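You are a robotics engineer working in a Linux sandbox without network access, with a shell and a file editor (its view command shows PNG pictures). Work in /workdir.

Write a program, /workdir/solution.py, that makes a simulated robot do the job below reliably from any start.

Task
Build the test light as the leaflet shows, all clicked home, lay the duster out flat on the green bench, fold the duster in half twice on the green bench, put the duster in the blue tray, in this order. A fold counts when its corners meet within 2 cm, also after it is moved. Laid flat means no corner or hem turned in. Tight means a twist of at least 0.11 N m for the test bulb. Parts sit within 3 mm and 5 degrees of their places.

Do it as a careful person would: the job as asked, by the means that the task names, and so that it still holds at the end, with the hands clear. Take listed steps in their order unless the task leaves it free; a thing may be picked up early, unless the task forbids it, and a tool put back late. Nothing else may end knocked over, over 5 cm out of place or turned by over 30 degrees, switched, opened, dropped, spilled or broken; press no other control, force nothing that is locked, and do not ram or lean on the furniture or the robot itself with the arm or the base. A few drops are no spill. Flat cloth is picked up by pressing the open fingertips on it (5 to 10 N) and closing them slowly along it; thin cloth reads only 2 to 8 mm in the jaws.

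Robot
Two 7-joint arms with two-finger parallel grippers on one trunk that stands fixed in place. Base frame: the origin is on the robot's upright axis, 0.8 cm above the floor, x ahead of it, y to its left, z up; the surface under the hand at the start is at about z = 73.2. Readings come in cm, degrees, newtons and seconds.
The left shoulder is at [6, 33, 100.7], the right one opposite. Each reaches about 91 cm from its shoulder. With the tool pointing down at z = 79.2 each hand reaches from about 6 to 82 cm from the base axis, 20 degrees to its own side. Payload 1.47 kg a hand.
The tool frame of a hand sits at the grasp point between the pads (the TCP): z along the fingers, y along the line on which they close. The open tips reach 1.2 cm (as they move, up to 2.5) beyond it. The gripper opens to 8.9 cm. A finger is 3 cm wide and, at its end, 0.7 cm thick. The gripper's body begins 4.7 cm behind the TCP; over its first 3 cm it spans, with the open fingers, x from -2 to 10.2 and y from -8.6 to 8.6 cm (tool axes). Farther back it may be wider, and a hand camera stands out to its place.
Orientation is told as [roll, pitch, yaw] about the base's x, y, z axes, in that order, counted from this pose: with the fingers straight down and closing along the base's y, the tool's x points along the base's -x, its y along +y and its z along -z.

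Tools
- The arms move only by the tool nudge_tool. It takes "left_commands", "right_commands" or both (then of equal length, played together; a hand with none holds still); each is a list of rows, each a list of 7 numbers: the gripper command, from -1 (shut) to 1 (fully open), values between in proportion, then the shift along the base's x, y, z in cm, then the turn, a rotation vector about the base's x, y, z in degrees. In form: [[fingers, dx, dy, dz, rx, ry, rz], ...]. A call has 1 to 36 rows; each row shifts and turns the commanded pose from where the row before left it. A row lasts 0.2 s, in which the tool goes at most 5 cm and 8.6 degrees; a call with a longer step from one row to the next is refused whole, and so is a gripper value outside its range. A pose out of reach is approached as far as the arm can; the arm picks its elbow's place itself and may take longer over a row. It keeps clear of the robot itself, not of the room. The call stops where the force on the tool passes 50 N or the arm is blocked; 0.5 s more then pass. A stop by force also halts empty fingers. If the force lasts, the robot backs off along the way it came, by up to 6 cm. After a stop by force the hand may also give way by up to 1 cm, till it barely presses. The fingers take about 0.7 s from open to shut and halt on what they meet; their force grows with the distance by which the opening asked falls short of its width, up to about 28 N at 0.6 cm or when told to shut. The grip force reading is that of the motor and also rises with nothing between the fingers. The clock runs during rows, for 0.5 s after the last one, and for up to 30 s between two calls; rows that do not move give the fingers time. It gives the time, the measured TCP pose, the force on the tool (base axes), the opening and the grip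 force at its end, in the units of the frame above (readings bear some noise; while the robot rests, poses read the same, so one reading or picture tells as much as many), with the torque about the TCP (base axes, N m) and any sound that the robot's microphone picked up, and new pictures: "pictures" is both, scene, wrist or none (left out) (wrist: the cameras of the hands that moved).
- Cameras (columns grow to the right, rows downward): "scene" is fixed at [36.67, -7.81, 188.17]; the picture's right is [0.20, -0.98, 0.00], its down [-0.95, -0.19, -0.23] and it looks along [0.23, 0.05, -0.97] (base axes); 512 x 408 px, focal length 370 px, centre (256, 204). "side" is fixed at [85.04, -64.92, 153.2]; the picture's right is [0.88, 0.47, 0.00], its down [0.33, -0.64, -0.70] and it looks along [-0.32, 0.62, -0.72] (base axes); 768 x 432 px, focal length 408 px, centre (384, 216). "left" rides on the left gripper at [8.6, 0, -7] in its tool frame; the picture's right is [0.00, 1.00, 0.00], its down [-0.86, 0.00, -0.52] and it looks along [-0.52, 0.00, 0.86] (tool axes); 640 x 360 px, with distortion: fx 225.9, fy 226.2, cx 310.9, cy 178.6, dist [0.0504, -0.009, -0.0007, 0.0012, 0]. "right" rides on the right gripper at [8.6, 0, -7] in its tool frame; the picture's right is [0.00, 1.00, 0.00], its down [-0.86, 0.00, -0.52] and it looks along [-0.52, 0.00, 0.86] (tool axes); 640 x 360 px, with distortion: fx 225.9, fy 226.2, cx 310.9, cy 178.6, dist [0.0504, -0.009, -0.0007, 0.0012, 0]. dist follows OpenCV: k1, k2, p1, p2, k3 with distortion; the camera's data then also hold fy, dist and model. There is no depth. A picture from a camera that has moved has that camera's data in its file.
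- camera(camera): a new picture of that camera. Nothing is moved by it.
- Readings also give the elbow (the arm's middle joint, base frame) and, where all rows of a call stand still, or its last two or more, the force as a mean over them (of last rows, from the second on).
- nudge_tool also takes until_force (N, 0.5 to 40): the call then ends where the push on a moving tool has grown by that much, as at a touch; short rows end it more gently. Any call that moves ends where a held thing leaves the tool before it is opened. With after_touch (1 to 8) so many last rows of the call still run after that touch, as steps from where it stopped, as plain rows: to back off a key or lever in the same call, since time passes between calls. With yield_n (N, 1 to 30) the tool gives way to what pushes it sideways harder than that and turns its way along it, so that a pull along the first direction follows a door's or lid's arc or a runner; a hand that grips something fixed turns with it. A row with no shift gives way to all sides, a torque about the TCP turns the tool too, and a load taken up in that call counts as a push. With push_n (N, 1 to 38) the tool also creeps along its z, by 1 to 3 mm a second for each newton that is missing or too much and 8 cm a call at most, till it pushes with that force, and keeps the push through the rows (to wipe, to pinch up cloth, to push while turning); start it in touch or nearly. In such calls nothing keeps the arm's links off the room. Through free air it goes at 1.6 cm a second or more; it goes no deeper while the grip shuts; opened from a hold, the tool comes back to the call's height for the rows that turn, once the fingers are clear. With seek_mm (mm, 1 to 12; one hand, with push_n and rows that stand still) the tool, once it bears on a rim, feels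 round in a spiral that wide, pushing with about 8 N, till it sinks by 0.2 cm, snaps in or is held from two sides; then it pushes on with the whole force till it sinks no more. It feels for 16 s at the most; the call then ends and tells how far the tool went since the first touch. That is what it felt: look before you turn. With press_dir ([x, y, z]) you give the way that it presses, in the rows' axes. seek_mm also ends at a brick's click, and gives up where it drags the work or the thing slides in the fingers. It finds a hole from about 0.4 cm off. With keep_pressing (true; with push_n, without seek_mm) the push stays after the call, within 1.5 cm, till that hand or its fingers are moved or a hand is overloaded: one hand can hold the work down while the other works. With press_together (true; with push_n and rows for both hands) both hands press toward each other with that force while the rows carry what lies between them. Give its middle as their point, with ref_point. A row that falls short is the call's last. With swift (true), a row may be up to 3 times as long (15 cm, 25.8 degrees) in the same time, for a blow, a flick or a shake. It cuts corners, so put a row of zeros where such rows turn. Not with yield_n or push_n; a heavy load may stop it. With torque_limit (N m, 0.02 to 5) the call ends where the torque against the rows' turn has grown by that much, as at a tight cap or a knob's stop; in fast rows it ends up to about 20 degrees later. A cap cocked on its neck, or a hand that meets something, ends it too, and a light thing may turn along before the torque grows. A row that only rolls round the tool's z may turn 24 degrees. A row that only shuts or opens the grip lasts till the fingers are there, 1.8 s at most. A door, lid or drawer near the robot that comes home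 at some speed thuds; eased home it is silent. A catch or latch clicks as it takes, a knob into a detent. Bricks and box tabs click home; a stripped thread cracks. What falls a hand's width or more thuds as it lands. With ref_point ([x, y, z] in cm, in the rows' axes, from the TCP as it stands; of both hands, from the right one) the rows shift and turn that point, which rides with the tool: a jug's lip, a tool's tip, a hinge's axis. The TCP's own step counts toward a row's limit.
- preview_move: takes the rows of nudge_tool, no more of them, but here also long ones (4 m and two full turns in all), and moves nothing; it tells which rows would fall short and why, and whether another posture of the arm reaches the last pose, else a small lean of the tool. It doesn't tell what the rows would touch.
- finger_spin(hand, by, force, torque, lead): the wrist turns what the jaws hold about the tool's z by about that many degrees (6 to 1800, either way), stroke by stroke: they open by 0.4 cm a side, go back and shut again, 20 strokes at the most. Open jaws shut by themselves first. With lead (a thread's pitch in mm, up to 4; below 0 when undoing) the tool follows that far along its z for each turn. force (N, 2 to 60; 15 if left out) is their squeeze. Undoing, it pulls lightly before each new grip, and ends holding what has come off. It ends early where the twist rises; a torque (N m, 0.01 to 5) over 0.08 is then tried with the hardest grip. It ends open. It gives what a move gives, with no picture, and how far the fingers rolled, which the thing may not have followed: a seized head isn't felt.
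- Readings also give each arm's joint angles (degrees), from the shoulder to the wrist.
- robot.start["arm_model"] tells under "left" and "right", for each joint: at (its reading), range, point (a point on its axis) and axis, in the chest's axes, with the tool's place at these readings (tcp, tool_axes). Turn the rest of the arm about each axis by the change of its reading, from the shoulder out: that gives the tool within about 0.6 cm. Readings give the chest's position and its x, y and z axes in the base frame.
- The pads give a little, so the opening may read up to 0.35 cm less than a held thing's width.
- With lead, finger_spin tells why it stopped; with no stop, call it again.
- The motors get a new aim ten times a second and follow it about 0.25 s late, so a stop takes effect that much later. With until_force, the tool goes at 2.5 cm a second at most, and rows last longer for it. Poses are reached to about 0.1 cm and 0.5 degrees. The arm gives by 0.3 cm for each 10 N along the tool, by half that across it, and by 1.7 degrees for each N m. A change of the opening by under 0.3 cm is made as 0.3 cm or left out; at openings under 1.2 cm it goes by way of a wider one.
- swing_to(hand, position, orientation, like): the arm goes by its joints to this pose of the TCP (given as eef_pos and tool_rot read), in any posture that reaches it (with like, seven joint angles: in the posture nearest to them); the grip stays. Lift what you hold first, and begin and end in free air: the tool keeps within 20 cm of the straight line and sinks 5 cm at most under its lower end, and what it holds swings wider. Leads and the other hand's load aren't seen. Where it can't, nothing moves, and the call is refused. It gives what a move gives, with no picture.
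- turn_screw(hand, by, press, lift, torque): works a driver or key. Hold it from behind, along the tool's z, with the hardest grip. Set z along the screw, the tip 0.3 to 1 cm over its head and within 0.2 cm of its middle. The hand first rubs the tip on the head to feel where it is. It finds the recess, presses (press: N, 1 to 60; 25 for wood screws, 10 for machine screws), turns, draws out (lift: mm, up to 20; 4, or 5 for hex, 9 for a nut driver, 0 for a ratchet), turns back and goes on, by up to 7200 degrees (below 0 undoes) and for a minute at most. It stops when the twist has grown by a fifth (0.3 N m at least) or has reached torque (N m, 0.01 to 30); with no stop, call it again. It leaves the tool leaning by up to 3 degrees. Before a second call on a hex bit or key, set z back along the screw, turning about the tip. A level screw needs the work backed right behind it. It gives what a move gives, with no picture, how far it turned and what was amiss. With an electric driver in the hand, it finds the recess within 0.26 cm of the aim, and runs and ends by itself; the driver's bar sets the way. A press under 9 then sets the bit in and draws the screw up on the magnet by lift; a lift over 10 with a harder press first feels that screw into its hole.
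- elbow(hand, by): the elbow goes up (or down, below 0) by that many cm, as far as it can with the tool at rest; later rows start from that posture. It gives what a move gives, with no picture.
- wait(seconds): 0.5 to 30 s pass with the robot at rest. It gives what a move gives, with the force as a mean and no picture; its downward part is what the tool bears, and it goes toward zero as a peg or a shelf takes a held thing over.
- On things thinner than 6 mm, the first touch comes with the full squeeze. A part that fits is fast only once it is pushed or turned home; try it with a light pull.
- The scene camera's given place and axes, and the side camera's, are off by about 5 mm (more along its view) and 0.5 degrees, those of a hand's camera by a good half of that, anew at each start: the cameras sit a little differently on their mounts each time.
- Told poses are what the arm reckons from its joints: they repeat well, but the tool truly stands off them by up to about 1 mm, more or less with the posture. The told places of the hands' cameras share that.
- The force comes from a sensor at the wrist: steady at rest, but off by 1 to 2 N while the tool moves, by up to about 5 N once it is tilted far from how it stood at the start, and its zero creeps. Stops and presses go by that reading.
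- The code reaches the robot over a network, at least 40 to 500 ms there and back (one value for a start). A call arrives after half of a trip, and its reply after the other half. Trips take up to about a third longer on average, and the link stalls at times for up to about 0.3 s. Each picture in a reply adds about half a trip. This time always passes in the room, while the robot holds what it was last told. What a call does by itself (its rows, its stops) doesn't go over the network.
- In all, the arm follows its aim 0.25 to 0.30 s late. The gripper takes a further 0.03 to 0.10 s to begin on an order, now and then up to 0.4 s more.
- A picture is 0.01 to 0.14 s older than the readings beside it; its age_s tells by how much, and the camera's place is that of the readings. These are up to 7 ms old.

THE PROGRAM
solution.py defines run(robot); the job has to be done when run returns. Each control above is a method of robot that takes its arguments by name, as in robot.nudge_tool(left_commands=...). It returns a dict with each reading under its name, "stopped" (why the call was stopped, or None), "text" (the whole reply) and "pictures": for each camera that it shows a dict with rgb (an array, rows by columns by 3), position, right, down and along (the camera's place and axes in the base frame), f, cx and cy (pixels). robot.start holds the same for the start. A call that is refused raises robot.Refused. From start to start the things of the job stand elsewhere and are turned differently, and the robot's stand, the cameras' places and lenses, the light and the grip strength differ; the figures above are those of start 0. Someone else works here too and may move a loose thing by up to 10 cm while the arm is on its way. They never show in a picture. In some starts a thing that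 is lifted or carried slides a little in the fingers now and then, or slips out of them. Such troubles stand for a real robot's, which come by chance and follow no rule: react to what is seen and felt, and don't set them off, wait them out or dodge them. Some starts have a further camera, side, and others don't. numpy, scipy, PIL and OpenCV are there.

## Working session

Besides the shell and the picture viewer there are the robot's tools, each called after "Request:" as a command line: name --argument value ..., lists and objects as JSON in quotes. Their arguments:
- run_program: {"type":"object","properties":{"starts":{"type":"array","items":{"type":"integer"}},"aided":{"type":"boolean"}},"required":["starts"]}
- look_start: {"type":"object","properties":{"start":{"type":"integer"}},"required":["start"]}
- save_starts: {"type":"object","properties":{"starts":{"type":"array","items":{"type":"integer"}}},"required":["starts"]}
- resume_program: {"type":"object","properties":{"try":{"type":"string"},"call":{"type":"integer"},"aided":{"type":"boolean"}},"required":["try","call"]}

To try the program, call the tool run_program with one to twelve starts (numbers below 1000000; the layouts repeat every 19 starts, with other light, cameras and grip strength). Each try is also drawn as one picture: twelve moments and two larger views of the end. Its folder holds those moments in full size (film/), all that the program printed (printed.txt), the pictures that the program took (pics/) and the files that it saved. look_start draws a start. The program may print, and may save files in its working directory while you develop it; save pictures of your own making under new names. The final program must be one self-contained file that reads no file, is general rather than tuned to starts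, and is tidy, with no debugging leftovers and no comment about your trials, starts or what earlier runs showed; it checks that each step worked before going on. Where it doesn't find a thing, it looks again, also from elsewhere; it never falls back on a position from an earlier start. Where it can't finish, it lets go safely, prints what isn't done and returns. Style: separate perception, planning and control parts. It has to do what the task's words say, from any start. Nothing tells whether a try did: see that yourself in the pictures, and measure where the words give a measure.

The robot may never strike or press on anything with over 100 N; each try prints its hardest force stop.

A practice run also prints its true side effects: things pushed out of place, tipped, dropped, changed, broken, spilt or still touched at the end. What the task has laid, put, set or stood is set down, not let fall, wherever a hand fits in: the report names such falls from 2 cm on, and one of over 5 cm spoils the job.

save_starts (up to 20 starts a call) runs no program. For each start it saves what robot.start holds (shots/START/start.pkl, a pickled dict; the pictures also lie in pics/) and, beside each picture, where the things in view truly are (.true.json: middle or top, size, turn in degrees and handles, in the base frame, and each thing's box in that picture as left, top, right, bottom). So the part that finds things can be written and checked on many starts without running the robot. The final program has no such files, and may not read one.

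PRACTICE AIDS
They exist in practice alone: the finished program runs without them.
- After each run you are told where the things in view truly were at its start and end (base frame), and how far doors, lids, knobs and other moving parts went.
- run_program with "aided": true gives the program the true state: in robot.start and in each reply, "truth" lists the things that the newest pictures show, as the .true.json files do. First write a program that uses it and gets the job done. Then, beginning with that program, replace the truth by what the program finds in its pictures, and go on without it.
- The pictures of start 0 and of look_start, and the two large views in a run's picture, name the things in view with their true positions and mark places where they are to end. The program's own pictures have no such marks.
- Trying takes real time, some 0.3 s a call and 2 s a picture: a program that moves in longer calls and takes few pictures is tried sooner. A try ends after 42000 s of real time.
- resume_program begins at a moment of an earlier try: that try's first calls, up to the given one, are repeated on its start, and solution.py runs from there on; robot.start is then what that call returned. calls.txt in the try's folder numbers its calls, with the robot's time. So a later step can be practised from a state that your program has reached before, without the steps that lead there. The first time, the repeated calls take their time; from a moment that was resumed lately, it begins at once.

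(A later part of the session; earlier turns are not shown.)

Request:
run_program --starts '[0,1,2,3,4,6,8,13,16,18]' --aided true

```text
start 0: the program ran to its end; ended at 798 s after 504 calls; force stops 0; side effects: none; picture: runs/070_start0/film.png
truly, at the start (base frame, cm): skirt ring middle [49.9, 7.2, 74.1], turned -20.0 degrees; bulb holder middle [47.7, -13.7, 75.2], turned -111.0 degrees; test bulb middle [46.7, -5.9, 75.1], turned -150.0 degrees; switch module middle [41.1, -17.2, 74.4], turned -87.0 degrees; fuse bridge middle [73.8, -14.7, 73.9], turned 166.0 degrees; pilot neon middle [56.5, 2.7, 73.9], turned -66.0 degrees; probe terminal middle [74.8, -7.2, 73.9], turned -104.0 degrees; duster middle [63.7, 20.2, 75.1], its own corners [[54.6, 23.7, 73.3], [59.8, 17.1, 73.3], [67.5, 6.4, 74.4], [69.7, 28.3, 73.3]], 32% lying open; green bench top [69.8, -27.5, 73.2], turned -94.0 degrees; blue tray top [60.3, 47.0, 73.6], turned -94.0 degrees; solder reel middle [55.4, -38.4, 77.5], turned -94.0 degrees; folded beige shorts middle [52.0, -40.7, 75.6], turned -93.0 degrees; folded beige shorts middle [50.0, -42.1, 74.0], turned -96.0 degrees; red tape middle [48.3, -46.4, 77.4], turned -94.0 degrees
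truly, at the end (base frame, cm): skirt ring middle [59.1, -2.9, 78.1], turned 66.0 degrees; bulb holder middle [59.1, -2.9, 77.4], turned -22.0 degrees; test bulb middle [59.1, -2.9, 81.1], turned 71.0 degrees; switch module middle [58.7, -8.6, 76.6], turned 86.0 degrees; fuse bridge middle [60.3, -14.0, 76.5], turned 86.0 degrees; pilot neon middle [56.4, -11.9, 76.5], turned -38.0 degrees; probe terminal middle [56.2, -14.9, 76.5], turned -35.0 degrees; duster middle [63.7, 20.2, 75.1], its own corners [[54.6, 23.7, 73.3], [59.8, 17.1, 73.3], [67.5, 6.4, 74.4], [69.7, 28.3, 73.3]], 32% lying open; green bench top [69.8, -27.5, 73.2], turned -94.0 degrees; blue tray top [60.3, 47.0, 73.6], turned -94.0 degrees; blue tray middle [60.3, 47.0, 74.6], turned -94.0 degrees; solder reel middle [55.4, -38.4, 77.5], turned -94.0 degrees; folded beige shorts middle [52.0, -40.7, 75.6], turned -93.0 degrees; folded beige shorts middle [50.0, -42.1, 74.0], turned -96.0 degrees; red tape middle [48.3, -46.4, 77.4], turned -94.0 degrees; leaflet middle [93.1, -8.1, 86.5], turned -97.0 degrees
The fuse bridge: it isn't in the fingers; looking again.

start 1: the program ran to its end; ended at 679 s after 329 calls; force stops 0; side effects: none; picture: runs/070_start1/film.png
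truly, at the start (base frame, cm): skirt ring middle [32.5, 29.6, 75.0], turned 155.0 degrees; bulb holder middle [39.8, 10.4, 76.1], turned 42.0 degrees; test bulb middle [64.1, 24.6, 75.9], turned -124.0 degrees; switch module middle [37.6, 18.4, 75.2], turned -50.0 degrees; fuse bridge middle [62.9, 5.2, 74.8], turned -92.0 degrees; pilot neon middle [51.8, 34.4, 74.8], turned 148.0 degrees; probe terminal middle [70.4, 7.7, 74.8], turned -98.0 degrees; duster middle [41.4, 54.1, 75.7], its own corners [[33.3, 58.2, 74.1], [37.4, 51.0, 74.2], [43.9, 49.3, 77.6], [49.5, 61.7, 74.3]], 31% lying open; green bench top [61.6, 4.1, 74.1], turned -86.0 degrees; blue tray top [41.5, 76.4, 74.5], turned -86.0 degrees; solder reel middle [49.0, -8.8, 78.4], turned -86.0 degrees; folded beige shorts middle [45.9, -11.6, 76.5], turned -85.0 degrees; folded beige shorts middle [44.2, -13.2, 74.8], turned -87.0 degrees; red tape middle [43.1, -17.7, 78.2], turned -86.0 degrees; dish middle [67.9, -13.5, 75.2], turned -86.0 degrees; blue tray middle [41.5, 76.4, 75.5], turned -86.0 degrees
truly, at the end (base frame, cm): skirt ring middle [47.5, 27.0, 79.0], turned -115.0 degrees; bulb holder middle [47.5, 26.9, 78.3], turned 132.0 degrees; test bulb middle [64.1, 24.6, 75.9], turned -124.0 degrees; switch module middle [37.6, 18.4, 75.2], turned -50.0 degrees; fuse bridge middle [62.9, 5.2, 74.8], turned -92.0 degrees; pilot neon middle [51.8, 34.4, 74.8], turned 148.0 degrees; probe terminal middle [70.4, 7.7, 74.8], turned -98.0 degrees; duster middle [41.4, 54.1, 75.7], its own corners [[33.3, 58.2, 74.1], [37.4, 51.0, 74.2], [43.9, 49.3, 77.6], [49.5, 61.7, 74.3]], 31% lying open; green bench top [61.6, 4.1, 74.1], turned -86.0 degrees; blue tray top [41.5, 76.4, 74.5],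 turned -86.0 degrees; leaflet middle [80.6, 35.9, 87.3], turned -91.0 degrees; red tape middle [43.1, -17.7, 78.2], turned -86.0 degrees; solder reel middle [49.0, -8.8, 78.4], turned -86.0 degrees; folded beige shorts middle [45.9, -11.6, 76.5], turned -85.0 degrees; folded beige shorts middle [44.2, -13.2, 74.8], turned -87.0 degrees; dish middle [67.9, -13.5, 75.2], turned -86.0 degrees
The test bulb: it has moved; looking again.
The test bulb: it has moved; looking again.
The test bulb: it has moved; looking again.
The test bulb: it has moved; looking again.
The test bulb: it has moved; looking again.
The test bulb: it has moved; looking again.
The test bulb: it has moved; looking again.
The test bulb: it has moved; looking again.
The test bulb: it has moved; looking again.
The test bulb: it has moved; looking again.
The test bulb: it has moved; looking again.
The test bulb: it has moved; looking again.
The test bulb: it has moved; looking again.
The test bulb: it has moved; looking again.
The test bulb: it has moved; looking again.
The test bulb: it has moved; looking again.

start 2: the program ran to its end; ended at 992 s after 516 calls; force stops 0; side effects: none; picture: runs/070_start2/film.png
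truly, at the start (base frame, cm): skirt ring middle [35.4, -9.8, 74.5], turned -144.0 degrees; bulb holder middle [39.5, 15.2, 75.6], turned -82.0 degrees; test bulb middle [35.4, 6.1, 75.5], turned 133.0 degrees; switch module middle [51.9, 8.6, 74.8], turned 60.0 degrees; fuse bridge middle [45.9, 11.0, 74.3], turned 31.0 degrees; pilot neon middle [69.4, -6.5, 74.3], turned -53.0 degrees; probe terminal middle [60.6, 12.5, 74.3], turned 27.0 degrees; duster middle [56.8, 24.1, 75.3], its own corners [[51.5, 32.8, 73.7], [51.4, 22.5, 73.7], [57.3, 19.0, 77.2], [66.0, 29.5, 73.7]], 30% lying open; green bench top [62.1, -21.7, 73.6], turned -93.0 degrees; blue tray top [50.8, 52.5, 74.0], turned -93.0 degrees; solder reel middle [48.0, -33.0, 77.9], turned -93.0 degrees; folded beige shorts middle [44.7, -35.4, 76.0], turned -92.0 degrees; blue tray middle [50.8, 52.5, 75.0], turned -93.0 degrees; folded beige shorts middle [42.7, -36.8, 74.4], turned -94.0 degrees; red tape middle [41.1, -41.1, 77.8], turned -93.0 degrees
truly, at the end (base frame, cm): skirt ring middle [50.9, 2.6, 78.5], turned -102.0 degrees; bulb holder middle [50.8, 2.6, 77.8], turned -40.0 degrees; test bulb middle [50.8, 2.6, 81.6], turned 153.0 degrees; switch module middle [50.5, -3.1, 77.0], turned -93.0 degrees; fuse bridge middle [52.3, -8.4, 76.9], turned 87.0 degrees; pilot neon middle [48.4, -6.4, 76.9], turned 138.0 degrees; probe terminal middle [48.2, -9.4, 76.9], turned 8.0 degrees; duster middle [56.8, 24.1, 75.3], its own corners [[51.5, 32.8, 73.7], [51.4, 22.5, 73.7], [57.3, 19.0, 77.2], [66.0, 29.5, 73.7]], 30% lying open; green bench top [62.1, -21.7, 73.6], turned -93.0 degrees; blue tray top [50.8, 52.5, 74.0], turned -93.0 degrees; solder reel middle [48.0, -33.0, 77.9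], turned -93.0 degrees; blue tray middle [50.8, 52.5, 75.0], turned -93.0 degrees; folded beige shorts middle [44.7, -35.4, 76.0], turned -92.0 degrees; folded beige shorts middle [42.7, -36.8, 74.4], turned -94.0 degrees; red tape middle [41.1, -41.1, 77.8], turned -93.0 degrees; leaflet middle [84.2, -0.6, 86.9], turned -94.0 degrees
The probe terminal: stopped (right hand): the held thing left the tool; the commanded pose is now the measured one; looking again.

start 3: the program ran to its end; ended at 1032 s after 659 calls; force stops 0; side effects: none; picture: runs/070_start3/film.png
truly, at the start (base frame, cm): skirt ring middle [58.5, -18.9, 75.1], turned 69.0 degrees; bulb holder middle [63.5, 11.7, 76.2], turned -37.0 degrees; test bulb middle [75.1, 2.7, 76.0], turned 40.0 degrees; switch module middle [65.4, -0.3, 75.3], turned 173.0 degrees; fuse bridge middle [55.7, -10.9, 74.9], turned -163.0 degrees; pilot neon middle [52.4, -5.1, 74.9], turned -121.0 degrees; probe terminal middle [82.8, -27.8, 74.9], turned 73.0 degrees; duster middle [67.5, 21.6, 76.1], its own corners [[64.5, 31.3, 74.2], [61.4, 21.5, 74.3], [67.3, 20.0, 77.4], [77.1, 22.6, 74.4]], 27% lying open; green bench top [80.2, -28.3, 74.2], turned -97.0 degrees; blue tray top [74.4, 46.5, 74.6], turned -97.0 degrees; folded beige shorts middle [61.8, -40.7, 76.6], turned -96.0 degrees; solder reel middle [65.3, -38.6, 78.5], turned -97.0 degrees; folded beige shorts middle [59.7, -41.9, 74.9], turned -98.0 degrees; red tape middle [57.8, -46.2, 78.3], turned -97.0 degrees
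truly, at the end (base frame, cm): skirt ring middle [70.7, -3.2, 79.1], turned 13.0 degrees; bulb holder middle [70.7, -3.2, 78.4], turned -91.0 degrees; test bulb middle [70.7, -3.2, 82.1], turned 147.0 degrees; switch module middle [70.0, -8.9, 77.5], turned -97.0 degrees; fuse bridge middle [71.3, -14.4, 77.5], turned -97.0 degrees; pilot neon middle [67.6, -12.1, 77.4], turned -93.0 degrees; probe terminal middle [67.2, -15.1, 77.5], turned -34.0 degrees; duster middle [67.5, 21.5, 76.1], its own corners [[64.5, 31.3, 74.2], [61.4, 21.5, 74.3], [67.2, 19.9, 77.3], [77.1, 22.6, 74.4]], 27% lying open; green bench top [80.2, -28.3, 74.2], turned -97.0 degrees; blue tray top [74.4, 46.5, 74.6], turned -97.0 degrees; solder reel middle [65.3, -38.6, 78.5], turned -97.0 degrees; folded beige shorts middle [61.8, -40.7, 76.6], turned -96.0 degrees; folded beige shorts middle [59.7, -41.9, 74.9], turned -98.0 degrees; blue tray middle [74.4, 46.5, 75.6], turned -97.0 degrees; red tape middle [57.8, -46.2, 78.3], turned -97.0 degrees; leaflet middle [103.7, -1.3, 87.4], turned -93.0 degrees
The skirt ring: it isn't in the fingers; looking again.
The switch: it didn't click home; looking again.
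The switch: it didn't click home; looking again.
The fuse bridge: it didn't click home; looking again.
The fuse bridge: it didn't click home; looking again.

start 4: the program ran to its end; ended at 787 s after 475 calls; force stops 0; side effects: none; picture: runs/070_start4/film.png
truly, at the start (base frame, cm): skirt ring middle [35.9, -24.2, 75.1], turned 78.0 degrees; bulb holder middle [42.2, 2.9, 76.2], turned -35.0 degrees; test bulb middle [66.7, 3.6, 76.2], turned 118.0 degrees; switch module middle [43.8, -22.6, 75.4], turned 171.0 degrees; fuse bridge middle [38.2, -12.1, 74.9], turned -1.0 degrees; pilot neon middle [37.5, -6.5, 74.9], turned 15.0 degrees; probe terminal middle [57.4, -13.9, 74.9], turned 80.0 degrees; duster middle [56.2, 17.5, 76.0], its own corners [[49.1, 25.4, 74.5], [50.8, 15.9, 74.4], [56.4, 13.4, 77.7], [62.1, 22.8, 74.3]], 27% lying open; green bench top [63.7, -33.4, 74.2], turned -93.0 degrees; blue tray top [51.9, 40.6, 74.6], turned -93.0 degrees; solder reel middle [49.6, -44.8, 78.6], turned -93.0 degrees; folded beige shorts middle [46.3, -47.3, 76.7], turned -91.0 degrees; folded beige shorts middle [44.3, -48.7, 75.0], turned -94.0 degrees; red tape middle [42.8, -53.0, 78.4], turned -93.0 degrees; dish middle [67.9, -51.7, 75.3], turned -93.0 degrees
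truly, at the end (base frame, cm): skirt ring middle [52.2, -9.3, 79.1], turned 168.0 degrees; bulb holder middle [52.2, -9.2, 78.4], turned 52.0 degrees; test bulb middle [52.2, -9.2, 82.2], turned 119.0 degrees; switch module middle [52.0, -14.9, 77.6], turned 88.0 degrees; fuse bridge middle [53.7, -20.3, 77.6], turned 87.0 degrees; pilot neon middle [49.8, -18.3, 77.5], turned 10.0 degrees; probe terminal middle [49.7, -21.3, 77.6], turned 71.0 degrees; duster middle [56.2, 17.5, 76.0], its own corners [[49.1, 25.4, 74.5], [50.8, 15.9, 74.4], [56.4, 13.4, 77.7], [62.1, 22.8, 74.3]], 27% lying open; green bench top [63.7, -33.4, 74.2], turned -93.0 degrees; blue tray top [51.9, 40.6, 74.6], turned -93.0 degrees; blue tray middle [51.9, 40.6, 75.6], turned -93.0 degrees; solder reel middle [49.6, -44.8, 78.6], turned -93.0 degrees; folded beige shorts middle [46.3, -47.3, 76.7], turned -91.0 degrees; folded beige shorts middle [44.3, -48.7, 75.0], turned -94.0 degrees; red tape middle [42.8, -53.0, 78.4], turned -93.0 degrees; leaflet middle [84.7, -1.5, 87.5], turned -89.0 degrees
The probe terminal: it isn't in the fingers; looking again.

start 6: the program ran to its end; ended at 725 s after 445 calls; force stops 0; side effects: none; picture: runs/070_start6/film.png
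truly, at the start (base frame, cm): skirt ring middle [47.5, -4.3, 74.2], turned 3.0 degrees; bulb holder middle [40.4, -2.6, 75.3], turned -11.0 degrees; test bulb middle [72.0, 1.7, 75.3], turned 21.0 degrees; switch module middle [41.1, -23.0, 74.5], turned 96.0 degrees; fuse bridge middle [62.0, 1.8, 74.0], turned -10.0 degrees; pilot neon middle [47.3, 10.0, 74.0], turned 140.0 degrees; probe terminal middle [36.1, -18.9, 74.0], turned -36.0 degrees; duster middle [52.6, 18.7, 75.2], its own corners [[45.4, 25.4, 73.4], [49.7, 16.0, 73.5], [53.0, 5.6, 76.9], [63.3, 25.9, 73.4]], 36% lying open; green bench top [67.9, -27.5, 73.3], turned -87.0 degrees; blue tray top [49.5, 45.3, 73.7], turned -87.0 degrees; blue tray middle [49.5, 45.3, 74.7], turned -87.0 degrees; solder reel middle [55.0, -40.1, 77.7], turned -87.0 degrees; folded beige shorts middle [51.9, -42.8, 75.7], turned -86.0 degrees; folded beige shorts middle [50.1, -44.4, 74.1], turned -89.0 degrees; red tape middle [48.9, -48.9, 77.5], turned -87.0 degrees
truly, at the end (base frame, cm): skirt ring middle [54.4, -4.4, 78.2], turned 91.0 degrees; bulb holder middle [54.3, -4.4, 77.5], turned 78.0 degrees; test bulb middle [54.3, -4.4, 81.3], turned 142.0 degrees; switch module middle [54.6, -10.1, 76.7], turned -87.0 degrees; fuse bridge middle [56.9, -15.3, 76.6], turned -87.0 degrees; pilot neon middle [52.8, -13.7, 76.6], turned -23.0 degrees; probe terminal middle [52.9, -16.6, 76.6], turned 175.0 degrees; duster middle [52.6, 18.7, 75.2], its own corners [[45.4, 25.4, 73.4], [49.7, 16.0, 73.5], [53.0, 5.6, 76.9], [63.3, 25.9, 73.4]], 36% lying open; green bench top [67.9, -27.5, 73.3], turned -87.0 degrees; blue tray top [49.5, 45.3, 73.7], turned -87.0 degrees; blue tray middle [49.5, 45.3,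 74.7], turned -87.0 degrees; solder reel middle [55.0, -40.1, 77.7], turned -87.0 degrees; folded beige shorts middle [51.9, -42.8, 75.7], turned -86.0 degrees; folded beige shorts middle [50.1, -44.4, 74.1], turned -89.0 degrees; red tape middle [48.9, -48.9, 77.5], turned -87.0 degrees; dish middle [73.8, -45.2, 74.4], turned -87.0 degrees

start 8: the program ran to its end; ended at 1009 s after 487 calls; force stops 0; side effects: none; picture: runs/070_start8/film.png
truly, at the start (base frame, cm): skirt ring middle [42.4, 8.3, 73.9], turned 146.0 degrees; bulb holder middle [40.4, -16.7, 75.0], turned 95.0 degrees; test bulb middle [59.8, -1.3, 74.9], turned 77.0 degrees; switch module middle [43.1, -6.6, 74.2], turned -167.0 degrees; fuse bridge middle [72.6, -8.4, 73.7], turned -174.0 degrees; pilot neon middle [74.3, -25.4, 73.7], turned -142.0 degrees; probe terminal middle [64.0, 7.9, 73.7], turned -40.0 degrees; duster middle [51.1, 13.9, 74.9], its own corners [[43.7, 21.1, 73.1], [48.2, 12.1, 73.2], [53.3, 9.7, 76.1], [55.9, 21.2, 73.1]], 29% lying open; green bench top [66.9, -23.2, 73.0], turned -88.0 degrees; blue tray top [48.8, 49.6, 73.4], turned -88.0 degrees; solder reel middle [53.9, -35.8, 77.3], turned -88.0 degrees; folded beige shorts middle [50.7, -38.5, 75.4], turned -86.0 degrees; folded beige shorts middle [48.9, -40.0, 73.8], turned -89.0 degrees; red tape middle [47.7, -44.5, 77.2], turned -88.0 degrees; blue tray middle [48.8, 49.6, 74.4], turned -88.0 degrees
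truly, at the end (base frame, cm): skirt ring middle [53.4, -0.1, 77.9], turned -141.0 degrees; bulb holder middle [53.4, -0.1, 77.2], turned 174.0 degrees; test bulb middle [53.4, -0.1, 80.9], turned 77.0 degrees; switch module middle [53.6, -5.7, 76.4], turned -88.0 degrees; fuse bridge middle [55.8, -11.0, 76.3], turned -87.0 degrees; pilot neon middle [51.8, -9.3, 76.3], turned -34.0 degrees; probe terminal middle [51.9, -12.3, 76.3], turned -74.0 degrees; duster middle [51.1, 13.9, 74.9], its own corners [[43.7, 21.1, 73.1], [48.2, 12.1, 73.2], [53.3, 9.7, 76.1], [55.9, 21.2, 73.1]], 29% lying open; green bench top [66.9, -23.2, 73.0], turned -88.0 degrees; blue tray top [48.8, 49.6, 73.4], turned -88.0 degrees; solder reel middle [53.9, -35.8, 77.3], turned -88.0 degrees; blue tray middle [48.8, 49.6, 74.4], turned -88.0 degrees; folded beige shorts middle [50.7, -38.5, 75.4], turned -86.0 degrees; folded beige shorts middle [48.9, -40.0, 73.8], turned -89.0 degrees; red tape middle [47.7, -44.5, 77.2], turned -88.0 degrees; leaflet middle [85.5, 9.5, 86.3], turned -88.0 degrees

start 13: the program ran to its end; ended at 921 s after 530 calls; force stops 0; side effects: none; picture: runs/070_start13/film.png
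truly, at the start (base frame, cm): skirt ring middle [44.8, 17.8, 75.9], turned 63.0 degrees; bulb holder middle [45.7, -5.9, 77.0], turned -135.0 degrees; test bulb middle [68.5, -9.5, 76.9], turned -145.0 degrees; switch module middle [42.1, 3.1, 76.1], turned -56.0 degrees; fuse bridge middle [74.6, 16.6, 75.7], turned 82.0 degrees; pilot neon middle [62.9, 12.9, 75.7], turned -58.0 degrees; probe terminal middle [51.3, -3.5, 75.7], turned 153.0 degrees; duster middle [53.4, 31.2, 77.2], its own corners [[45.1, 31.8, 75.0], [50.7, 27.1, 75.1], [53.4, 28.1, 79.2], [58.7, 40.9, 75.0]], 26% lying open; green bench top [71.8, -16.1, 75.0], turned -85.0 degrees; blue tray top [51.1, 56.0, 75.4], turned -85.0 degrees; solder reel middle [59.3, -29.1, 79.3], turned -85.0 degrees; folded beige shorts middle [56.2, -31.9, 77.4], turned -84.0 degrees; folded beige shorts middle [54.5, -33.5, 75.7], turned -87.0 degrees; red tape middle [53.5, -38.1, 79.1], turned -85.0 degrees; blue tray middle [51.1, 56.0, 76.4], turned -85.0 degrees
truly, at the end (base frame, cm): skirt ring middle [57.5, 6.5, 79.9], turned 140.0 degrees; bulb holder middle [57.5, 6.5, 79.2], turned -58.0 degrees; test bulb middle [57.5, 6.5, 82.9], turned 52.0 degrees; switch module middle [57.9, 0.9, 78.3], turned -85.0 degrees; fuse bridge middle [60.3, -4.2, 78.3], turned 94.0 degrees; pilot neon middle [56.2, -2.8, 78.2], turned 91.0 degrees; probe terminal middle [56.4, -5.8, 78.3], turned -15.0 degrees; duster middle [53.4, 31.2, 77.2], its own corners [[45.1, 31.8, 75.0], [50.7, 27.1, 75.1], [53.4, 28.1, 79.2], [58.7, 40.9, 75.0]], 26% lying open; green bench top [71.8, -16.1, 75.0], turned -85.0 degrees; blue tray top [51.1, 56.0, 75.4], turned -85.0 degrees; red tape middle [53.5, -38.1, 79.1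], turned -85.0 degrees; folded beige shorts middle [56.2, -31.9, 77.4], turned -84.0 degrees; folded beige shorts middle [54.5, -33.5, 75.7], turned -87.0 degrees; solder reel middle [59.3, -29.1, 79.3], turned -85.0 degrees; leaflet middle [90.9, 12.6, 88.2], turned -83.0 degrees; dish middle [78.2, -33.6, 76.1], turned -85.0 degrees

start 16: the program ran to its end; ended at 1124 s after 691 calls; force stops 0; side effects: none; picture: runs/070_start16/film.png
truly, at the start (base frame, cm): skirt ring middle [36.4, 0.4, 75.1], turned -64.0 degrees; bulb holder middle [54.6, 24.3, 76.2], turned 142.0 degrees; test bulb middle [41.4, 13.3, 76.1], turned 180.0 degrees; switch module middle [35.3, 30.5, 75.4], turned 71.0 degrees; fuse bridge middle [44.9, 21.2, 74.9], turned 59.0 degrees; pilot neon middle [65.0, 25.9, 74.9], turned 72.0 degrees; probe terminal middle [67.9, 19.6, 74.9], turned -24.0 degrees; duster middle [48.5, 39.1, 75.8], its own corners [[38.8, 40.5, 74.3], [46.3, 34.9, 74.3], [50.8, 37.5, 77.3], [50.8, 50.3, 74.5]], 29% lying open; green bench top [67.2, -4.9, 74.2], turned -78.0 degrees; blue tray top [36.8, 63.7, 74.6], turned -78.0 degrees; solder reel middle [56.6, -19.5, 78.6], turned -78.0 degrees; folded beige shorts middle [54.0, -22.7, 76.6], turned -76.0 degrees; folded beige shorts middle [52.5, -24.5, 75.0], turned -79.0 degrees; red tape middle [52.1, -29.2, 78.4], turned -78.0 degrees; blue tray middle [36.8, 63.7, 75.6], turned -78.0 degrees
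truly, at the end (base frame, cm): skirt ring middle [50.0, 15.5, 79.1], turned 1.0 degrees; bulb holder middle [49.9, 15.6, 78.4], turned -152.0 degrees; test bulb middle [49.9, 15.6, 82.2], turned 171.0 degrees; switch module middle [51.2, 10.0, 77.6], turned -77.0 degrees; fuse bridge middle [54.3, 5.3, 77.5], turned -77.0 degrees; pilot neon middle [50.0, 6.2, 77.5], turned -78.0 degrees; probe terminal middle [50.6, 3.3, 77.5], turned 14.0 degrees; duster middle [48.5, 39.1, 75.8], its own corners [[38.8, 40.5, 74.3], [46.3, 34.9, 74.3], [50.8, 37.5, 77.3], [50.8, 50.3, 74.5]], 29% lying open; green bench top [67.2, -4.9, 74.2], turned -78.0 degrees; blue tray top [36.8, 63.7, 74.6], turned -78.0 degrees; red tape middle [52.1, -29.2, 78.4], turned -78.0 degrees; solder reel middle [56.6, -19.5, 78.6], turned -78.0 degrees; folded beige shorts middle [54.0, -22.7, 76.6], turned -76.0 degrees; folded beige shorts middle [52.5, -24.5, 75.0], turned -79.0 degrees; leaflet middle [80.5, 25.6, 87.5], turned -78.0 degrees; dish middle [76.0, -21.4, 75.3], turned -78.0 degrees
The fuse bridge: it didn't click home; looking again.
The fuse bridge: it didn't click home; looking again.
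Looking the bench over: there is no clear way for the hand
Looking the bench over: there is no clear way for the hand
Looking the bench over: there is no clear way for the hand
Looking the bench over: there is no clear way for the hand
The probe terminal: the bench can't be looked over; looking again.
The pilot neon: swing_to was refused: it found no way there; nothing moved; looking again.

start 18: the program ran to its end; ended at 1002 s after 527 calls; force stops 0; side effects: wl post on the floor; picture: runs/070_start18/film.png
truly, at the start (base frame, cm): skirt ring middle [39.2, -20.0, 74.2], turned -164.0 degrees; bulb holder middle [57.1, -4.7, 75.3], turned -81.0 degrees; test bulb middle [68.7, -20.5, 75.2], turned -95.0 degrees; switch module middle [51.4, -2.7, 74.5], turned 167.0 degrees; fuse bridge middle [40.7, -5.2, 74.0], turned -162.0 degrees; pilot neon middle [46.8, -15.8, 74.0], turned 110.0 degrees; probe terminal middle [62.4, -30.7, 74.0], turned 97.0 degrees; duster middle [58.7, 15.2, 75.2], its own corners [[51.6, 22.6, 73.4], [53.3, 13.7, 73.4], [58.7, 11.4, 76.5], [65.3, 20.8, 73.4]], 26% lying open; green bench top [66.4, -36.7, 73.3], turned -98.0 degrees; blue tray top [62.1, 38.2, 73.7], turned -98.0 degrees; solder reel middle [51.3, -46.6, 77.6], turned -98.0 degrees; folded beige shorts middle [47.8, -48.7, 75.7], turned -97.0 degrees; folded beige shorts middle [45.7, -49.9, 74.1], turned -100.0 degrees; leaflet middle [84.3, -23.0, 86.6], turned -102.0 degrees; red tape middle [43.7, -54.1, 77.5], turned -98.0 degrees; dish middle [68.8, -55.2, 74.4], turned -98.0 degrees
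truly, at the end (base frame, cm): skirt ring middle [57.4, -11.5, 78.2], turned -73.0 degrees; bulb holder middle [57.4, -11.5, 77.5], turned 9.0 degrees; test bulb middle [57.4, -11.5, 81.2], turned 27.0 degrees; switch module middle [56.6, -17.1, 76.7], turned -98.0 degrees; fuse bridge middle [57.8, -22.6, 76.6], turned -98.0 degrees; pilot neon middle [46.8, -15.8, 74.0], turned 110.0 degrees; probe terminal middle [51.7, -14.0, 0.0], turned -139.0 degrees; duster middle [58.7, 15.2, 75.2], its own corners [[51.6, 22.6, 73.4], [53.3, 13.7, 73.4], [58.7, 11.4, 76.5], [65.3, 20.8, 73.4]], 26% lying open; green bench top [66.4, -36.7, 73.3], turned -98.0 degrees; blue tray top [62.1, 38.2, 73.7], turned -98.0 degrees; red tape middle [43.7, -54.1, 77.5], turned -98.0 degrees; folded beige shorts middle [47.8, -48.7, 75.7], turned -97.0 degrees; solder reel middle [51.3, -46.6, 77.6], turned -98.0 degrees; folded beige shorts middle [45.7, -49.9, 74.1], turned -100.0 degrees; blue tray middle [62.1, 38.2, 74.7], turned -98.0 degrees; leaflet middle [84.3, -23.0, 86.6], turned -102.0 degrees
```

```bash
cd /workdir; for d in runs/070_*; do echo "$(basename $d|cut -c10-): $(grep 'wring\|latch.*False' $d/log.txt | cut -c6- | sed 's/#[0-9]* //; s/0\././g; s/  */ /g' | tr '\n' ' '| cut -c1-220) pops $(grep -c pop $d/log.txt) $(grep STATE $d/log.txt | tail -1)"; done; echo; awk '/STATE bridge/{f=1} f' runs/070_start18/log.txt | cut -c1-150 | head -20; echo; awk '/STATE ring/{f=1} f' runs/070_start1/log.txt | cut -c1-150 | head -6
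```

```text
0:  wring True [. .13 .15 .15 .19 .2 .2 .2 .64]  pops 3  731 STATE neon #504 t798
1:  pops 0  189 STATE ring #104 t194
13:  wring True [.03 .12 .15 .16 .19 .18 .18 .4 ]  pops 3  835 STATE neon #530 t920
16:  wring True [-.02 .12 .13 .15 .17 .19 .19 .19 .27]  pops 4 1042 STATE neon #691 t1124
18:  wring True [-.01 .15 .18 .19 .2 .19 .64]  pops 3  432 STATE bridge #265 t469
2:  wring True [.12 .12 .14 .16 .17 .17 .16 .16 .15 .14 .16 .18]  pops 5  913 STATE neon #516 t991
3:  wring True [.01 .16 .17 .19 .2 .2 .52]  pops 7  987 STATE neon #659 t1032
4:  wring True [. .12 .14 .14 .19 .2 .19 .19 .66]  pops 1  742 STATE neon #475 t787
6:  wring True [. .14 .16 .17 .19 .2 .2 .55]  pops 4  689 STATE neon #445 t725
8:  wring True [-.01 .12 .14 .17 .17 .2 .21 .2 .6 ]  pops 3  914 STATE neon #487 t1008

 432 STATE bridge #265 t469
 440 inspect #273 v43 rminal True [  7.7  -13.19   0.7 ] t90 y105 true [  7.63 -13.2    0.62] t90
 441  plan right 0>0 w1.4 o3.2 grip[0.   1.98 1.7 ] to [-12.    7.5]
 452  took #281 1.41
 462  over #285 v45 [-0.   -0.    1.56] true [-12.53   8.47   2.22] t90
 465  set True 1 [ 0.01 -0.    0.01] [0.08 0.11 0.3 ]
 475 inspect #296 v47 rminal True [-12.34   8.57   0.7 ] t90 y119 true [-12.34   8.5    0.62] t90
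 475  plan right 52>38 w1.4 o3.2 grip[0.   2.23 3.09] to [-12.5  10. ]
 486  took #304 1.37
 488    # 306 swing_to was refused: it found no way there; nothing moved
 498  over #310 v49 [ 0.07 -0.25  1.51] true [-12.42   9.8    2.62] t179
 501  set True 1 [ 0.04  0.01 -0.  ] [-0.25 -0.34  0.7 ]
 511 inspect #320 v51 rminal True [-12.42  10.04   1.1 ] t180 y-90 true [-12.45   9.99   1.02] t180
 517  plan right None
 523  plan left None
 531  plan right None
 537  plan left None
 575 inspect #333 v53 rminal True [-14.27  10.48   1.1 ] t180 y-90 true [-14.23  10.45   1.02] t180
 579  plan right None
 584  plan left None

 189 STATE ring #104 t194
 199 inspect #113 v25 t bulb True [16.45  1.9   1.93] t80 y-178 true [16.35  1.77  1.78] t80
 205  plan left 24>24 w4.5 o6.3 grip[0.   1.02 5.3 ] to [11.5 15.3]
 218 PRINT #118 The test bulb: it has moved; looking again.
 229 inspect #127 v28 t bulb True [16.42  1.95  1.93] t80 y180 true [16.35  1.77  1.78] t80
 236  plan left 24>24 w4.5 o6.3 grip[0.   1.02 5.3 ] to [11.5 15.3]
```

```bash
cd /workdir && for d in runs/070_*; do echo "$(basename $d|cut -c10-): $(grep pressed $d/log.txt | sed 's/.*#[0-9]* //; s/0\././g; s/  */ /g' | tr '\n' ' ')"; done;  grep -B3 -A1 "didn't click" runs/070_start3/log.txt | cut -c1-140 | head -26; echo; awk '/STATE switch/{f=1} f' runs/070_start16/log.txt | grep -v "took\|set True 1\|plan" | cut -c1-130 | head -40
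```

```text
0: [ .12 -.06 -.04] [ .07 -.1 -.05] [ .1 -. -. ] [ .08 -.04 -.04] [ .12 -.03 -.01] 
1: [ .1 -.03 -.02] 
13: [ .08 -.04 -.02] [ .03 -.15 -.1 ] [ .1 -.01 -.03] [ .04 -.09 -.09] [ .08 -.08 -.06] 
16: [ .09 -.09 -.08] [ . -.15 -.12] [ .07 -.07 -.06] [ .03 -.11 -.1 ] [ .06 -.1 -.08] 
18: [ .1 -.06 -.04] [ .03 -.13 -.11] [ .08 -.06 -.06] 
2: [ .12 -.02 -. ] [ .08 -.1 -.06] [.12 . . ] [ .06 -.06 -.06] [ .13 -.05 -.03] 
3: [ .08 -.35 -.35] [ .06 -.08 -.04] [ .13 -.02 -.02] [ .07 -.04 -.04] [ .13 -.06 -.03] 
4: [ .15 -.01 .01] [ .07 -.07 -.03] [.14 .03 .03] [ .09 -.02 -.02] [ .13 -.03 -. ] 
6: [ .11 -.02 -.01] [ .05 -.09 -.06] [ .11 -.02 -.02] [ .06 -.07 -.07] [ .12 -.04 -.02] 
8: [ .01 -.19 -.14] [-.02 -.21 -.17] [ . -.12 -.12] [-.05 -.17 -.17] [ . -.16 -.14] 
 508    #287 heard: snap
 508  set True 3 [0.03 0.01 0.02] [ 0.29 -0.67  1.5 ]
 527    # 301 nudge_tool STOPPED stopped in row 3 (right hand): the arm was blocked; the commanded pose is now the measured one
 536 PRINT #309 The switch: it didn't click home; looking again.
 546 inspect #319 v38 switch True [ 0.08 -0.46  3.36] t1 y-1 true [ 0.   -0.49  3.33] t0
 562    # 331 nudge_tool STOPPED stopped in row 3 (right hand): the arm was blocked; the commanded pose is now the measured one
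 576 PRINT #339 The switch: it didn't click home; looking again.
 586 inspect #348 v40 switch True [ 0.13 -0.46  3.35] t1 y0 true [ 0.   -0.49  3.33] t0
--
 682    #419 heard: snap
 682  set True 3 [-0.05  0.02  0.02] [0.45 0.46 0.2 ]
 698    # 432 nudge_tool STOPPED stopped in row 3 (right hand): the arm was blocked; the commanded pose is now the measured one
 707 PRINT #440 The fuse bridge: it didn't click home; looking again.
 715 inspect #448 v52 bridge True [ 1.93 -5.74  3.23] t6 y-91 true [ 1.97 -5.79  3.33] t0
 731    # 460 nudge_tool STOPPED stopped in row 3 (right hand): the arm was blocked; the commanded pose is now the measured one
 740 PRINT #468 The fuse bridge: it didn't click home; looking again.
 748 inspect #476 v54 bridge True [ 1.98 -5.68  3.16] t6 y-92 true [ 1.97 -5.79  3.33] t0

 476 STATE switch #283 t484
 486 inspect #292 v44 bridge True [-3.6  11.85  0.7 ] t90 y136 true [-3.71 11.73  0.59] t90
 509  over #304 v46 [-0.02 -0.04  1.55] true [ 2.86 15.9   2.19] t90
 523 inspect #316 v48 bridge True [ 2.94 15.99  0.7 ] t90 y-0 true [ 2.95 15.88  0.59] t90
 537    # 326 swing_to was refused: it found no way there; nothing moved
 546  over #330 v50 [-0.04 -0.01  1.52] true [ 2.97 15.98  2.59] t0
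 559 inspect #341 v52 bridge True [ 3.09 16.02  1.07] t0 y-92 true [ 2.97 15.98  0.99] t0
 583  over #353 v54 [-0.02  0.01  2.07] true [ 2.   -5.83  5.29] t0
 590    #356 heard: snap
 590  set True 3 [-0.09  0.    0.02] [ 0.42 -0.4   1.1 ]
 612 PRINT #375 The fuse bridge: it didn't click home; looking again.
 620 inspect #383 v56 bridge True [ 1.98 -5.77  3.1 ] t4 y94 true [ 2.   -5.83  3.19] t0
 639 PRINT #399 The fuse bridge: it didn't click home; looking again.
 647 inspect #407 v58 bridge True [ 1.99 -5.78  3.09] t4 y94 true [ 2.   -5.83  3.19] t0
 658    #414 heard: pop
 662  over #418 v60 [-0.01  0.04  2.09] true [ 1.9  -5.81  5.39] t2
 677    #428 heard: snap
 679  pressed #430 [ 0.07 -0.07 -0.06]
 679 STATE bridge #430 t717
 695 inspect #444 v63 rminal True [18.41  5.28  0.7 ] t90 y-37 true [18.39  5.16  0.59] t90
 712    # 454 swing_to was refused: it found no way there; nothing moved
 727  over #459 v65 [-0.05  0.05  1.51] true [ 2.97 15.98  2.09] t90
 747 inspect #476 v68 rminal True [ 2.99 15.88  0.7 ] t90 y-14 true [ 2.95 15.88  0.59] t90
 763    # 486 swing_to was refused: it found no way there; nothing moved
 773  over #490 v70 [0.08 0.05 1.7 ] true [ 3.09 16.06  2.79] t0
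 780 inspect #493 v70 rminal False [ 3.  16.   1.1] t0 y107 true [ 3.09 16.06  0.99] t0
 780 PRINT #493 Looking the bench over: there is no clear way for the hand
 780 PRINT #493 Looking the bench over: there is no clear way for the hand
 780 PRINT #493 Looking the bench over: there is no clear way for the hand
 780 PRINT #493 Looking the bench over: there is no clear way for the hand
 780 PRINT #493 The probe terminal: the bench can't be looked over; looking again.
 791 inspect #503 v72 rminal True [ 3.11 16.07  1.1 ] t0 y-90 true [ 3.09 16.06  0.99] t0
 813  over #516 v74 [-0.05 -0.01  2.11] true [-2.07 -7.08  5.39] t0
 831    #527 heard: snap
 835  pressed #530 [ 0.03 -0.11 -0.1 ]
 835 STATE terminal #530 t883
 858 inspect #553 v79 t neon True [16.98 12.01  0.7 ] t90 y61 true [16.93 11.94  0.59] t90
 878  over #566 v81 [-0.01 -0.01  1.52] true [ 2.97 15.98  2.09] t90
 903 inspect #589 v86 t neon True [ 3.05 16.22  0.7 ] t90 y-15 true [ 3.02 16.18  0.59] t90
 919    # 599 swing_to was refused: it found no way there; nothing moved
```

```bash
cd /workdir && cat > /tmp/a.py <<'E'
import sys; sys.path.insert(0,'dev'); from pv import *
ims=[]
def L(s,i): return loadv(glob.glob(f'runs/070_start{s}/v/{i:03d}*')[0])
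for ids,pose in (((41,42),PROBE.resting(np.array([7.7,-13.19]),105,90)),((45,46),PROBE.resting(np.array([-12.34,8.57]),119,90))):
    V=[L(18,i) for i in ids]; f=Finder(PROBE,V); print([(Finder(PROBE,[v]).marks(pose),Finder(PROBE,[v]).marks(PROBE.reversed(pose))) for v in V], f.overlap(pose),f.overlap(PROBE.reversed(pose)),V[1].d['truth']['probe terminal']['yaw']-bearing(V[1].d['frame'][:3,0]))
    ims+=[outline(v,PROBE.at(pose),size=180) for v in V]
pose=BULB.resting(np.array([16.45,1.9]),-178,80); v=L(1,25); f=Finder(BULB,[v],RIM_PIECES); p=f.refine(pose,stride=.2); print(f.quality(p),(p-pose)[:3,3])
ims+=[outline(v,BULB.at(pose),size=180),outline(v,BULB.at(p),size=180,im=labels(v))]
cv2.imwrite('view/a.png',np.hstack(ims))
E
python /tmp/a.py; grep -A12 "^ *575 inspect" runs/070_start18/log.txt | grep -v plan | cut -c1-120; grep "thud\|PRINT" runs/070_start18/log.txt | head -3; sed -n '/^ 919/,$p' runs/070_start16/log.txt | head -8 | cut -c1-130; grep -B4 -A3 "PRINT" runs/070_start{0,2,4}/log.txt | cut -c26-150
```

```text
[(np.int64(0), np.int64(0)), (np.int64(0), np.float64(-1.0))] 1992.0594482421875 1992.0594482421875 105.13773128145111
[(np.int64(0), np.int64(0)), (np.int64(0), np.float32(-0.7013444))] 1573.73193359375 1573.73193359375 30.137731281451106
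0.6317971196714386 [0.57 0.02 0.  ]
 575 inspect #333 v53 rminal True [-14.27  10.48   1.1 ] t180 y-90 true [-14.23  10.45   1.02] t180
 618 inspect #347 v55 rminal True [-16.06  10.81   1.1 ] t180 y-90 true [-16.    10.8    1.02] t180
 664 inspect #361 v57 rminal True [-17.61  11.61   1.1 ] t180 y-90 true [-17.63  11.58   1.02] t180
 833    #410 heard: thud, thud
 919    # 599 swing_to was refused: it found no way there; nothing moved
 919 PRINT #599 The pilot neon: swing_to was refused: it found no way there; nothing moved; looking again.
 936 inspect #608 v88 t neon False [ 3.05 16.22  0.7 ] t90 y-15 true [ 6.52 14.88  0.59] t90
 948 survey #620 v92 False [('neon', 7, 15)]
 971 inspect #642 v97 t neon True [ 6.56 14.9   0.7 ] t90 y-17 true [ 6.52 14.88  0.59] t90
 971  plan left 61>29 w1.4 o2.3 grip[-0.    2.03  2.76] to [ 3. 16.]
 982  took #650 1.36
 991  over #655 v99 [-0.03  0.01  1.5 ] true [ 2.88 16.    2.49] t0
375 inspect #243 v39 bridge True [-11.99  -6.45   0.7 ] t90 y-57 true [-11.94  -6.53   0.68] t90
376  plan right 61>29 w3.6 o5.4 grip[0.   1.99 3.04] to [-12.   -6.5]
385  took #250 3.64
392    # 253 nudge_tool STOPPED stopped in row 3 (right hand): the held thing left the tool; the commanded pose is now the me
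393 PRINT #255 The fuse bridge: it isn't in the fingers; looking again.
398 inspect #260 v41 bridge False [-11.99  -6.45   0.7 ] t90 y-57 true [ -6.37 -10.03   0.68] t90
411 survey #272 v45 False [('idge', -6, -10), ('inal', 16, 2), ('neon', -3, 11)]
418 inspect #278 v47 bridge True [-6.3  -9.96  0.7 ] t90 y-178 true [ -6.37 -10.03   0.68] t90

605  plan right 8>8 w2.2 o4.0 grip[0.77 2.18 1.1 ] to [-5.9 17.5]
618  took #339 2.21
624    # 341 swing_to STOPPED stopped (right hand): the held thing left the tool; the commanded pose is now the measured one
624    #341 heard: thud
624 PRINT #341 The probe terminal: stopped (right hand): the held thing left the tool; the commanded pose is now the measured
632 inspect #346 v49 rminal False [ 9.34 15.57  0.7 ] t90 y30 true [-6.84 19.18  0.69] t90
647 survey #358 v53 False [('inal', -7, 19), ('neon', 19, -3)]
656 inspect #366 v55 rminal True [-6.86 19.18  0.7 ] t90 y163 true [-6.84 19.18  0.69] t90

549  plan right 61>29 w1.4 o3.2 grip[0.   2.03 3.11] to [-16.  19.]
560  took #350 1.36
561    # 351 swing_to was refused: it found no way there; nothing moved
566    # 352 nudge_tool STOPPED stopped in row 22 (right hand): the held thing left the tool; the commanded pose is now the m
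569 PRINT #355 The probe terminal: it isn't in the fingers; looking again.
585 inspect #366 v56 rminal True [-12.9   20.98   0.7 ] t90 y-14 true [-13.02  20.99   0.66] t90
585  plan right 61>29 w1.4 o3.2 grip[0.   2.03 3.11] to [-16.   20.5]
596  took #373 1.36
```

View /workdir/view/a.png

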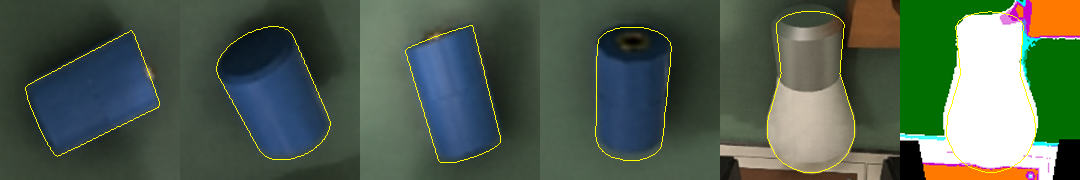

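```bash
cd /workdir && cat > /tmp/m.py <<'E'
import sys; sys.path.insert(0,'dev'); from pv import *
P={'rminal':PROBE,'bridge':FUSE}
for d in sorted(glob.glob('runs/070_*')):
  out=[]
  for l in open(d+'/log.txt'):
    m=re.search(r'inspect #\d+ v(\d+) (rminal) True \[(.*?)\] t90 y(-?\d+)',l)
    if not m: continue
    p=P[m[2]]; pose=p.resting(np.array(m[3].split(),float),int(m[4]),90); v=loadv(glob.glob(f'{d}/v/{int(m[1])-1:03d}*')[0])
    for tag,q in (('T',pose),('f',p.reversed(pose))):
        spots = grid((-1, -1), (1, 1), 0.1).reshape(-1, 2); spots = spots[length(spots) <= 1]
        points = apply(q, at_height(spots * (0.45 * p.size[:2] - 0.22), p.size[2] - 0.05)); slope=at_height(spots,1)
        if unit(v.eye-points.mean(0))@q[:3,2]>.34:
            sh=np.log(v.sample(v.rgb,points)+40.); c=np.std(sh - slope @ np.linalg.lstsq(slope, sh)[0]); g=v.sample(v.colours['green'],points)
            out.append('%s %.0f g%.0f/%.0f b%.0f'%(tag,c*1000,100*g.mean(),100*g[length(spots)>.85].mean(),100*v.sample(v.colours['blue'],points)[length(spots)<.6].mean()))
  print(d[-2:],' | '.join(out))
E
python /tmp/m.py
```

```text
t0 f 14 g0/0 b100 | f 14 g0/0 b100
t1 
13 T 148 g4/4 b0 | f 29 g0/0 b100
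16 T 183 g5/9 b1 | f 38 g0/0 b100
18 f 19 g0/0 b100 | f 130 g17/9 b20
t2 T 142 g0/0 b0 | T 147 g2/2 b0 | T 130 g2/3 b0
t3 T 143 g5/2 b0 | f 27 g0/0 b100
t4 f 14 g0/0 b100 | T 192 g8/6 b2 | T 171 g6/5 b0
t6 f 20 g0/0 b100
t8 f 27 g0/0 b100 | f 29 g0/0 b100
```

```bash
cd /workdir && cat > /tmp/m.py <<'E'
import sys; sys.path.insert(0,'dev'); from pv import *
P={'rminal':PROBE,'bridge':FUSE,'switch':SWITCH,'holder':HOLDER}; R={}
for d in sorted(glob.glob('runs/070_*')):
  for l in open(d+'/log.txt'):
    m=re.search(r'inspect #\d+ v(\d+) (rminal|bridge|switch|holder) True \[(.*?)\] t(0|90|180) y(-?\d+)',l)
    if not m: continue
    p=P[m[2]]; c=np.array(m[3].split(),float); pose=raised(p.resting(c,int(m[5])+90*(m[4]!='90'),int(m[4])),support(c))
    for k in (1,2):
      v=loadv(glob.glob(f'{d}/v/{int(m[1])-k:03d}*')[0])
      for tag,q in (('T',pose),('f',p.reversed(pose) if m[4]=='90' else None)):
        if q is None: continue
        spots = grid((-1, -1), (1, 1), 0.1).reshape(-1, 2); spots = spots[length(spots) <= (1 if p.is_round else 2)]
        points = apply(q, at_height(spots * (0.45 * p.size[:2] - 0.22), p.size[2] - 0.05)); slope=at_height(spots,1)
        if unit(v.eye-points.mean(0))@q[:3,2]>.34:
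            sh=np.log(v.sample(v.rgb,points)+40.); c=np.std(sh - slope @ np.linalg.lstsq(slope, sh)[0]); C=v.colours
            R.setdefault((m[2],tag),[]).append('%.0f/%.0f'%(c*1000,100*v.sample(np.maximum((C[p.colour]+C['green']==0),C['yellow']).astype(np.float32),points).mean()))
for k,v in R.items(): print(k,*v)
E
python /tmp/m.py
```

```text
('holder', 'T') 214/0 291/0 212/0 296/1 199/0 286/1 206/2 234/17 191/2 225/18 191/0 219/0 187/4 255/8 198/0 280/0 175/1 247/1 213/3 289/4
('switch', 'T') 39/0 79/0 82/0 74/0 42/0 68/0 90/0 52/0 74/0 54/0 91/0 83/0 76/0 73/0 70/0 68/0 75/0 66/0 52/0 64/0 76/0 77/0
('bridge', 'T') 89/64 138/74 233/23 137/76 169/59 328/38 193/84 217/63 138/57 191/89 201/59 139/69 175/63 361/37 169/61 157/61 137/75 174/85 324/65 154/58 212/60 176/56 158/57 373/42 125/76 124/81 186/88 213/68
('bridge', 'f') 18/0 25/0 27/0 23/0 22/0 20/0 26/0 28/0
('rminal', 'f') 14/0 14/0 29/0 38/0 19/0 130/41 27/0 14/0 20/0 27/0 29/0
('rminal', 'T') 269/86 348/74 148/72 331/81 409/93 183/65 216/58 272/80 295/75 142/77 147/84 130/71 241/88 265/80 143/67 184/70 323/79 305/87 192/65 171/67 177/65 291/86 313/75 267/77 378/94 261/79 305/75
```

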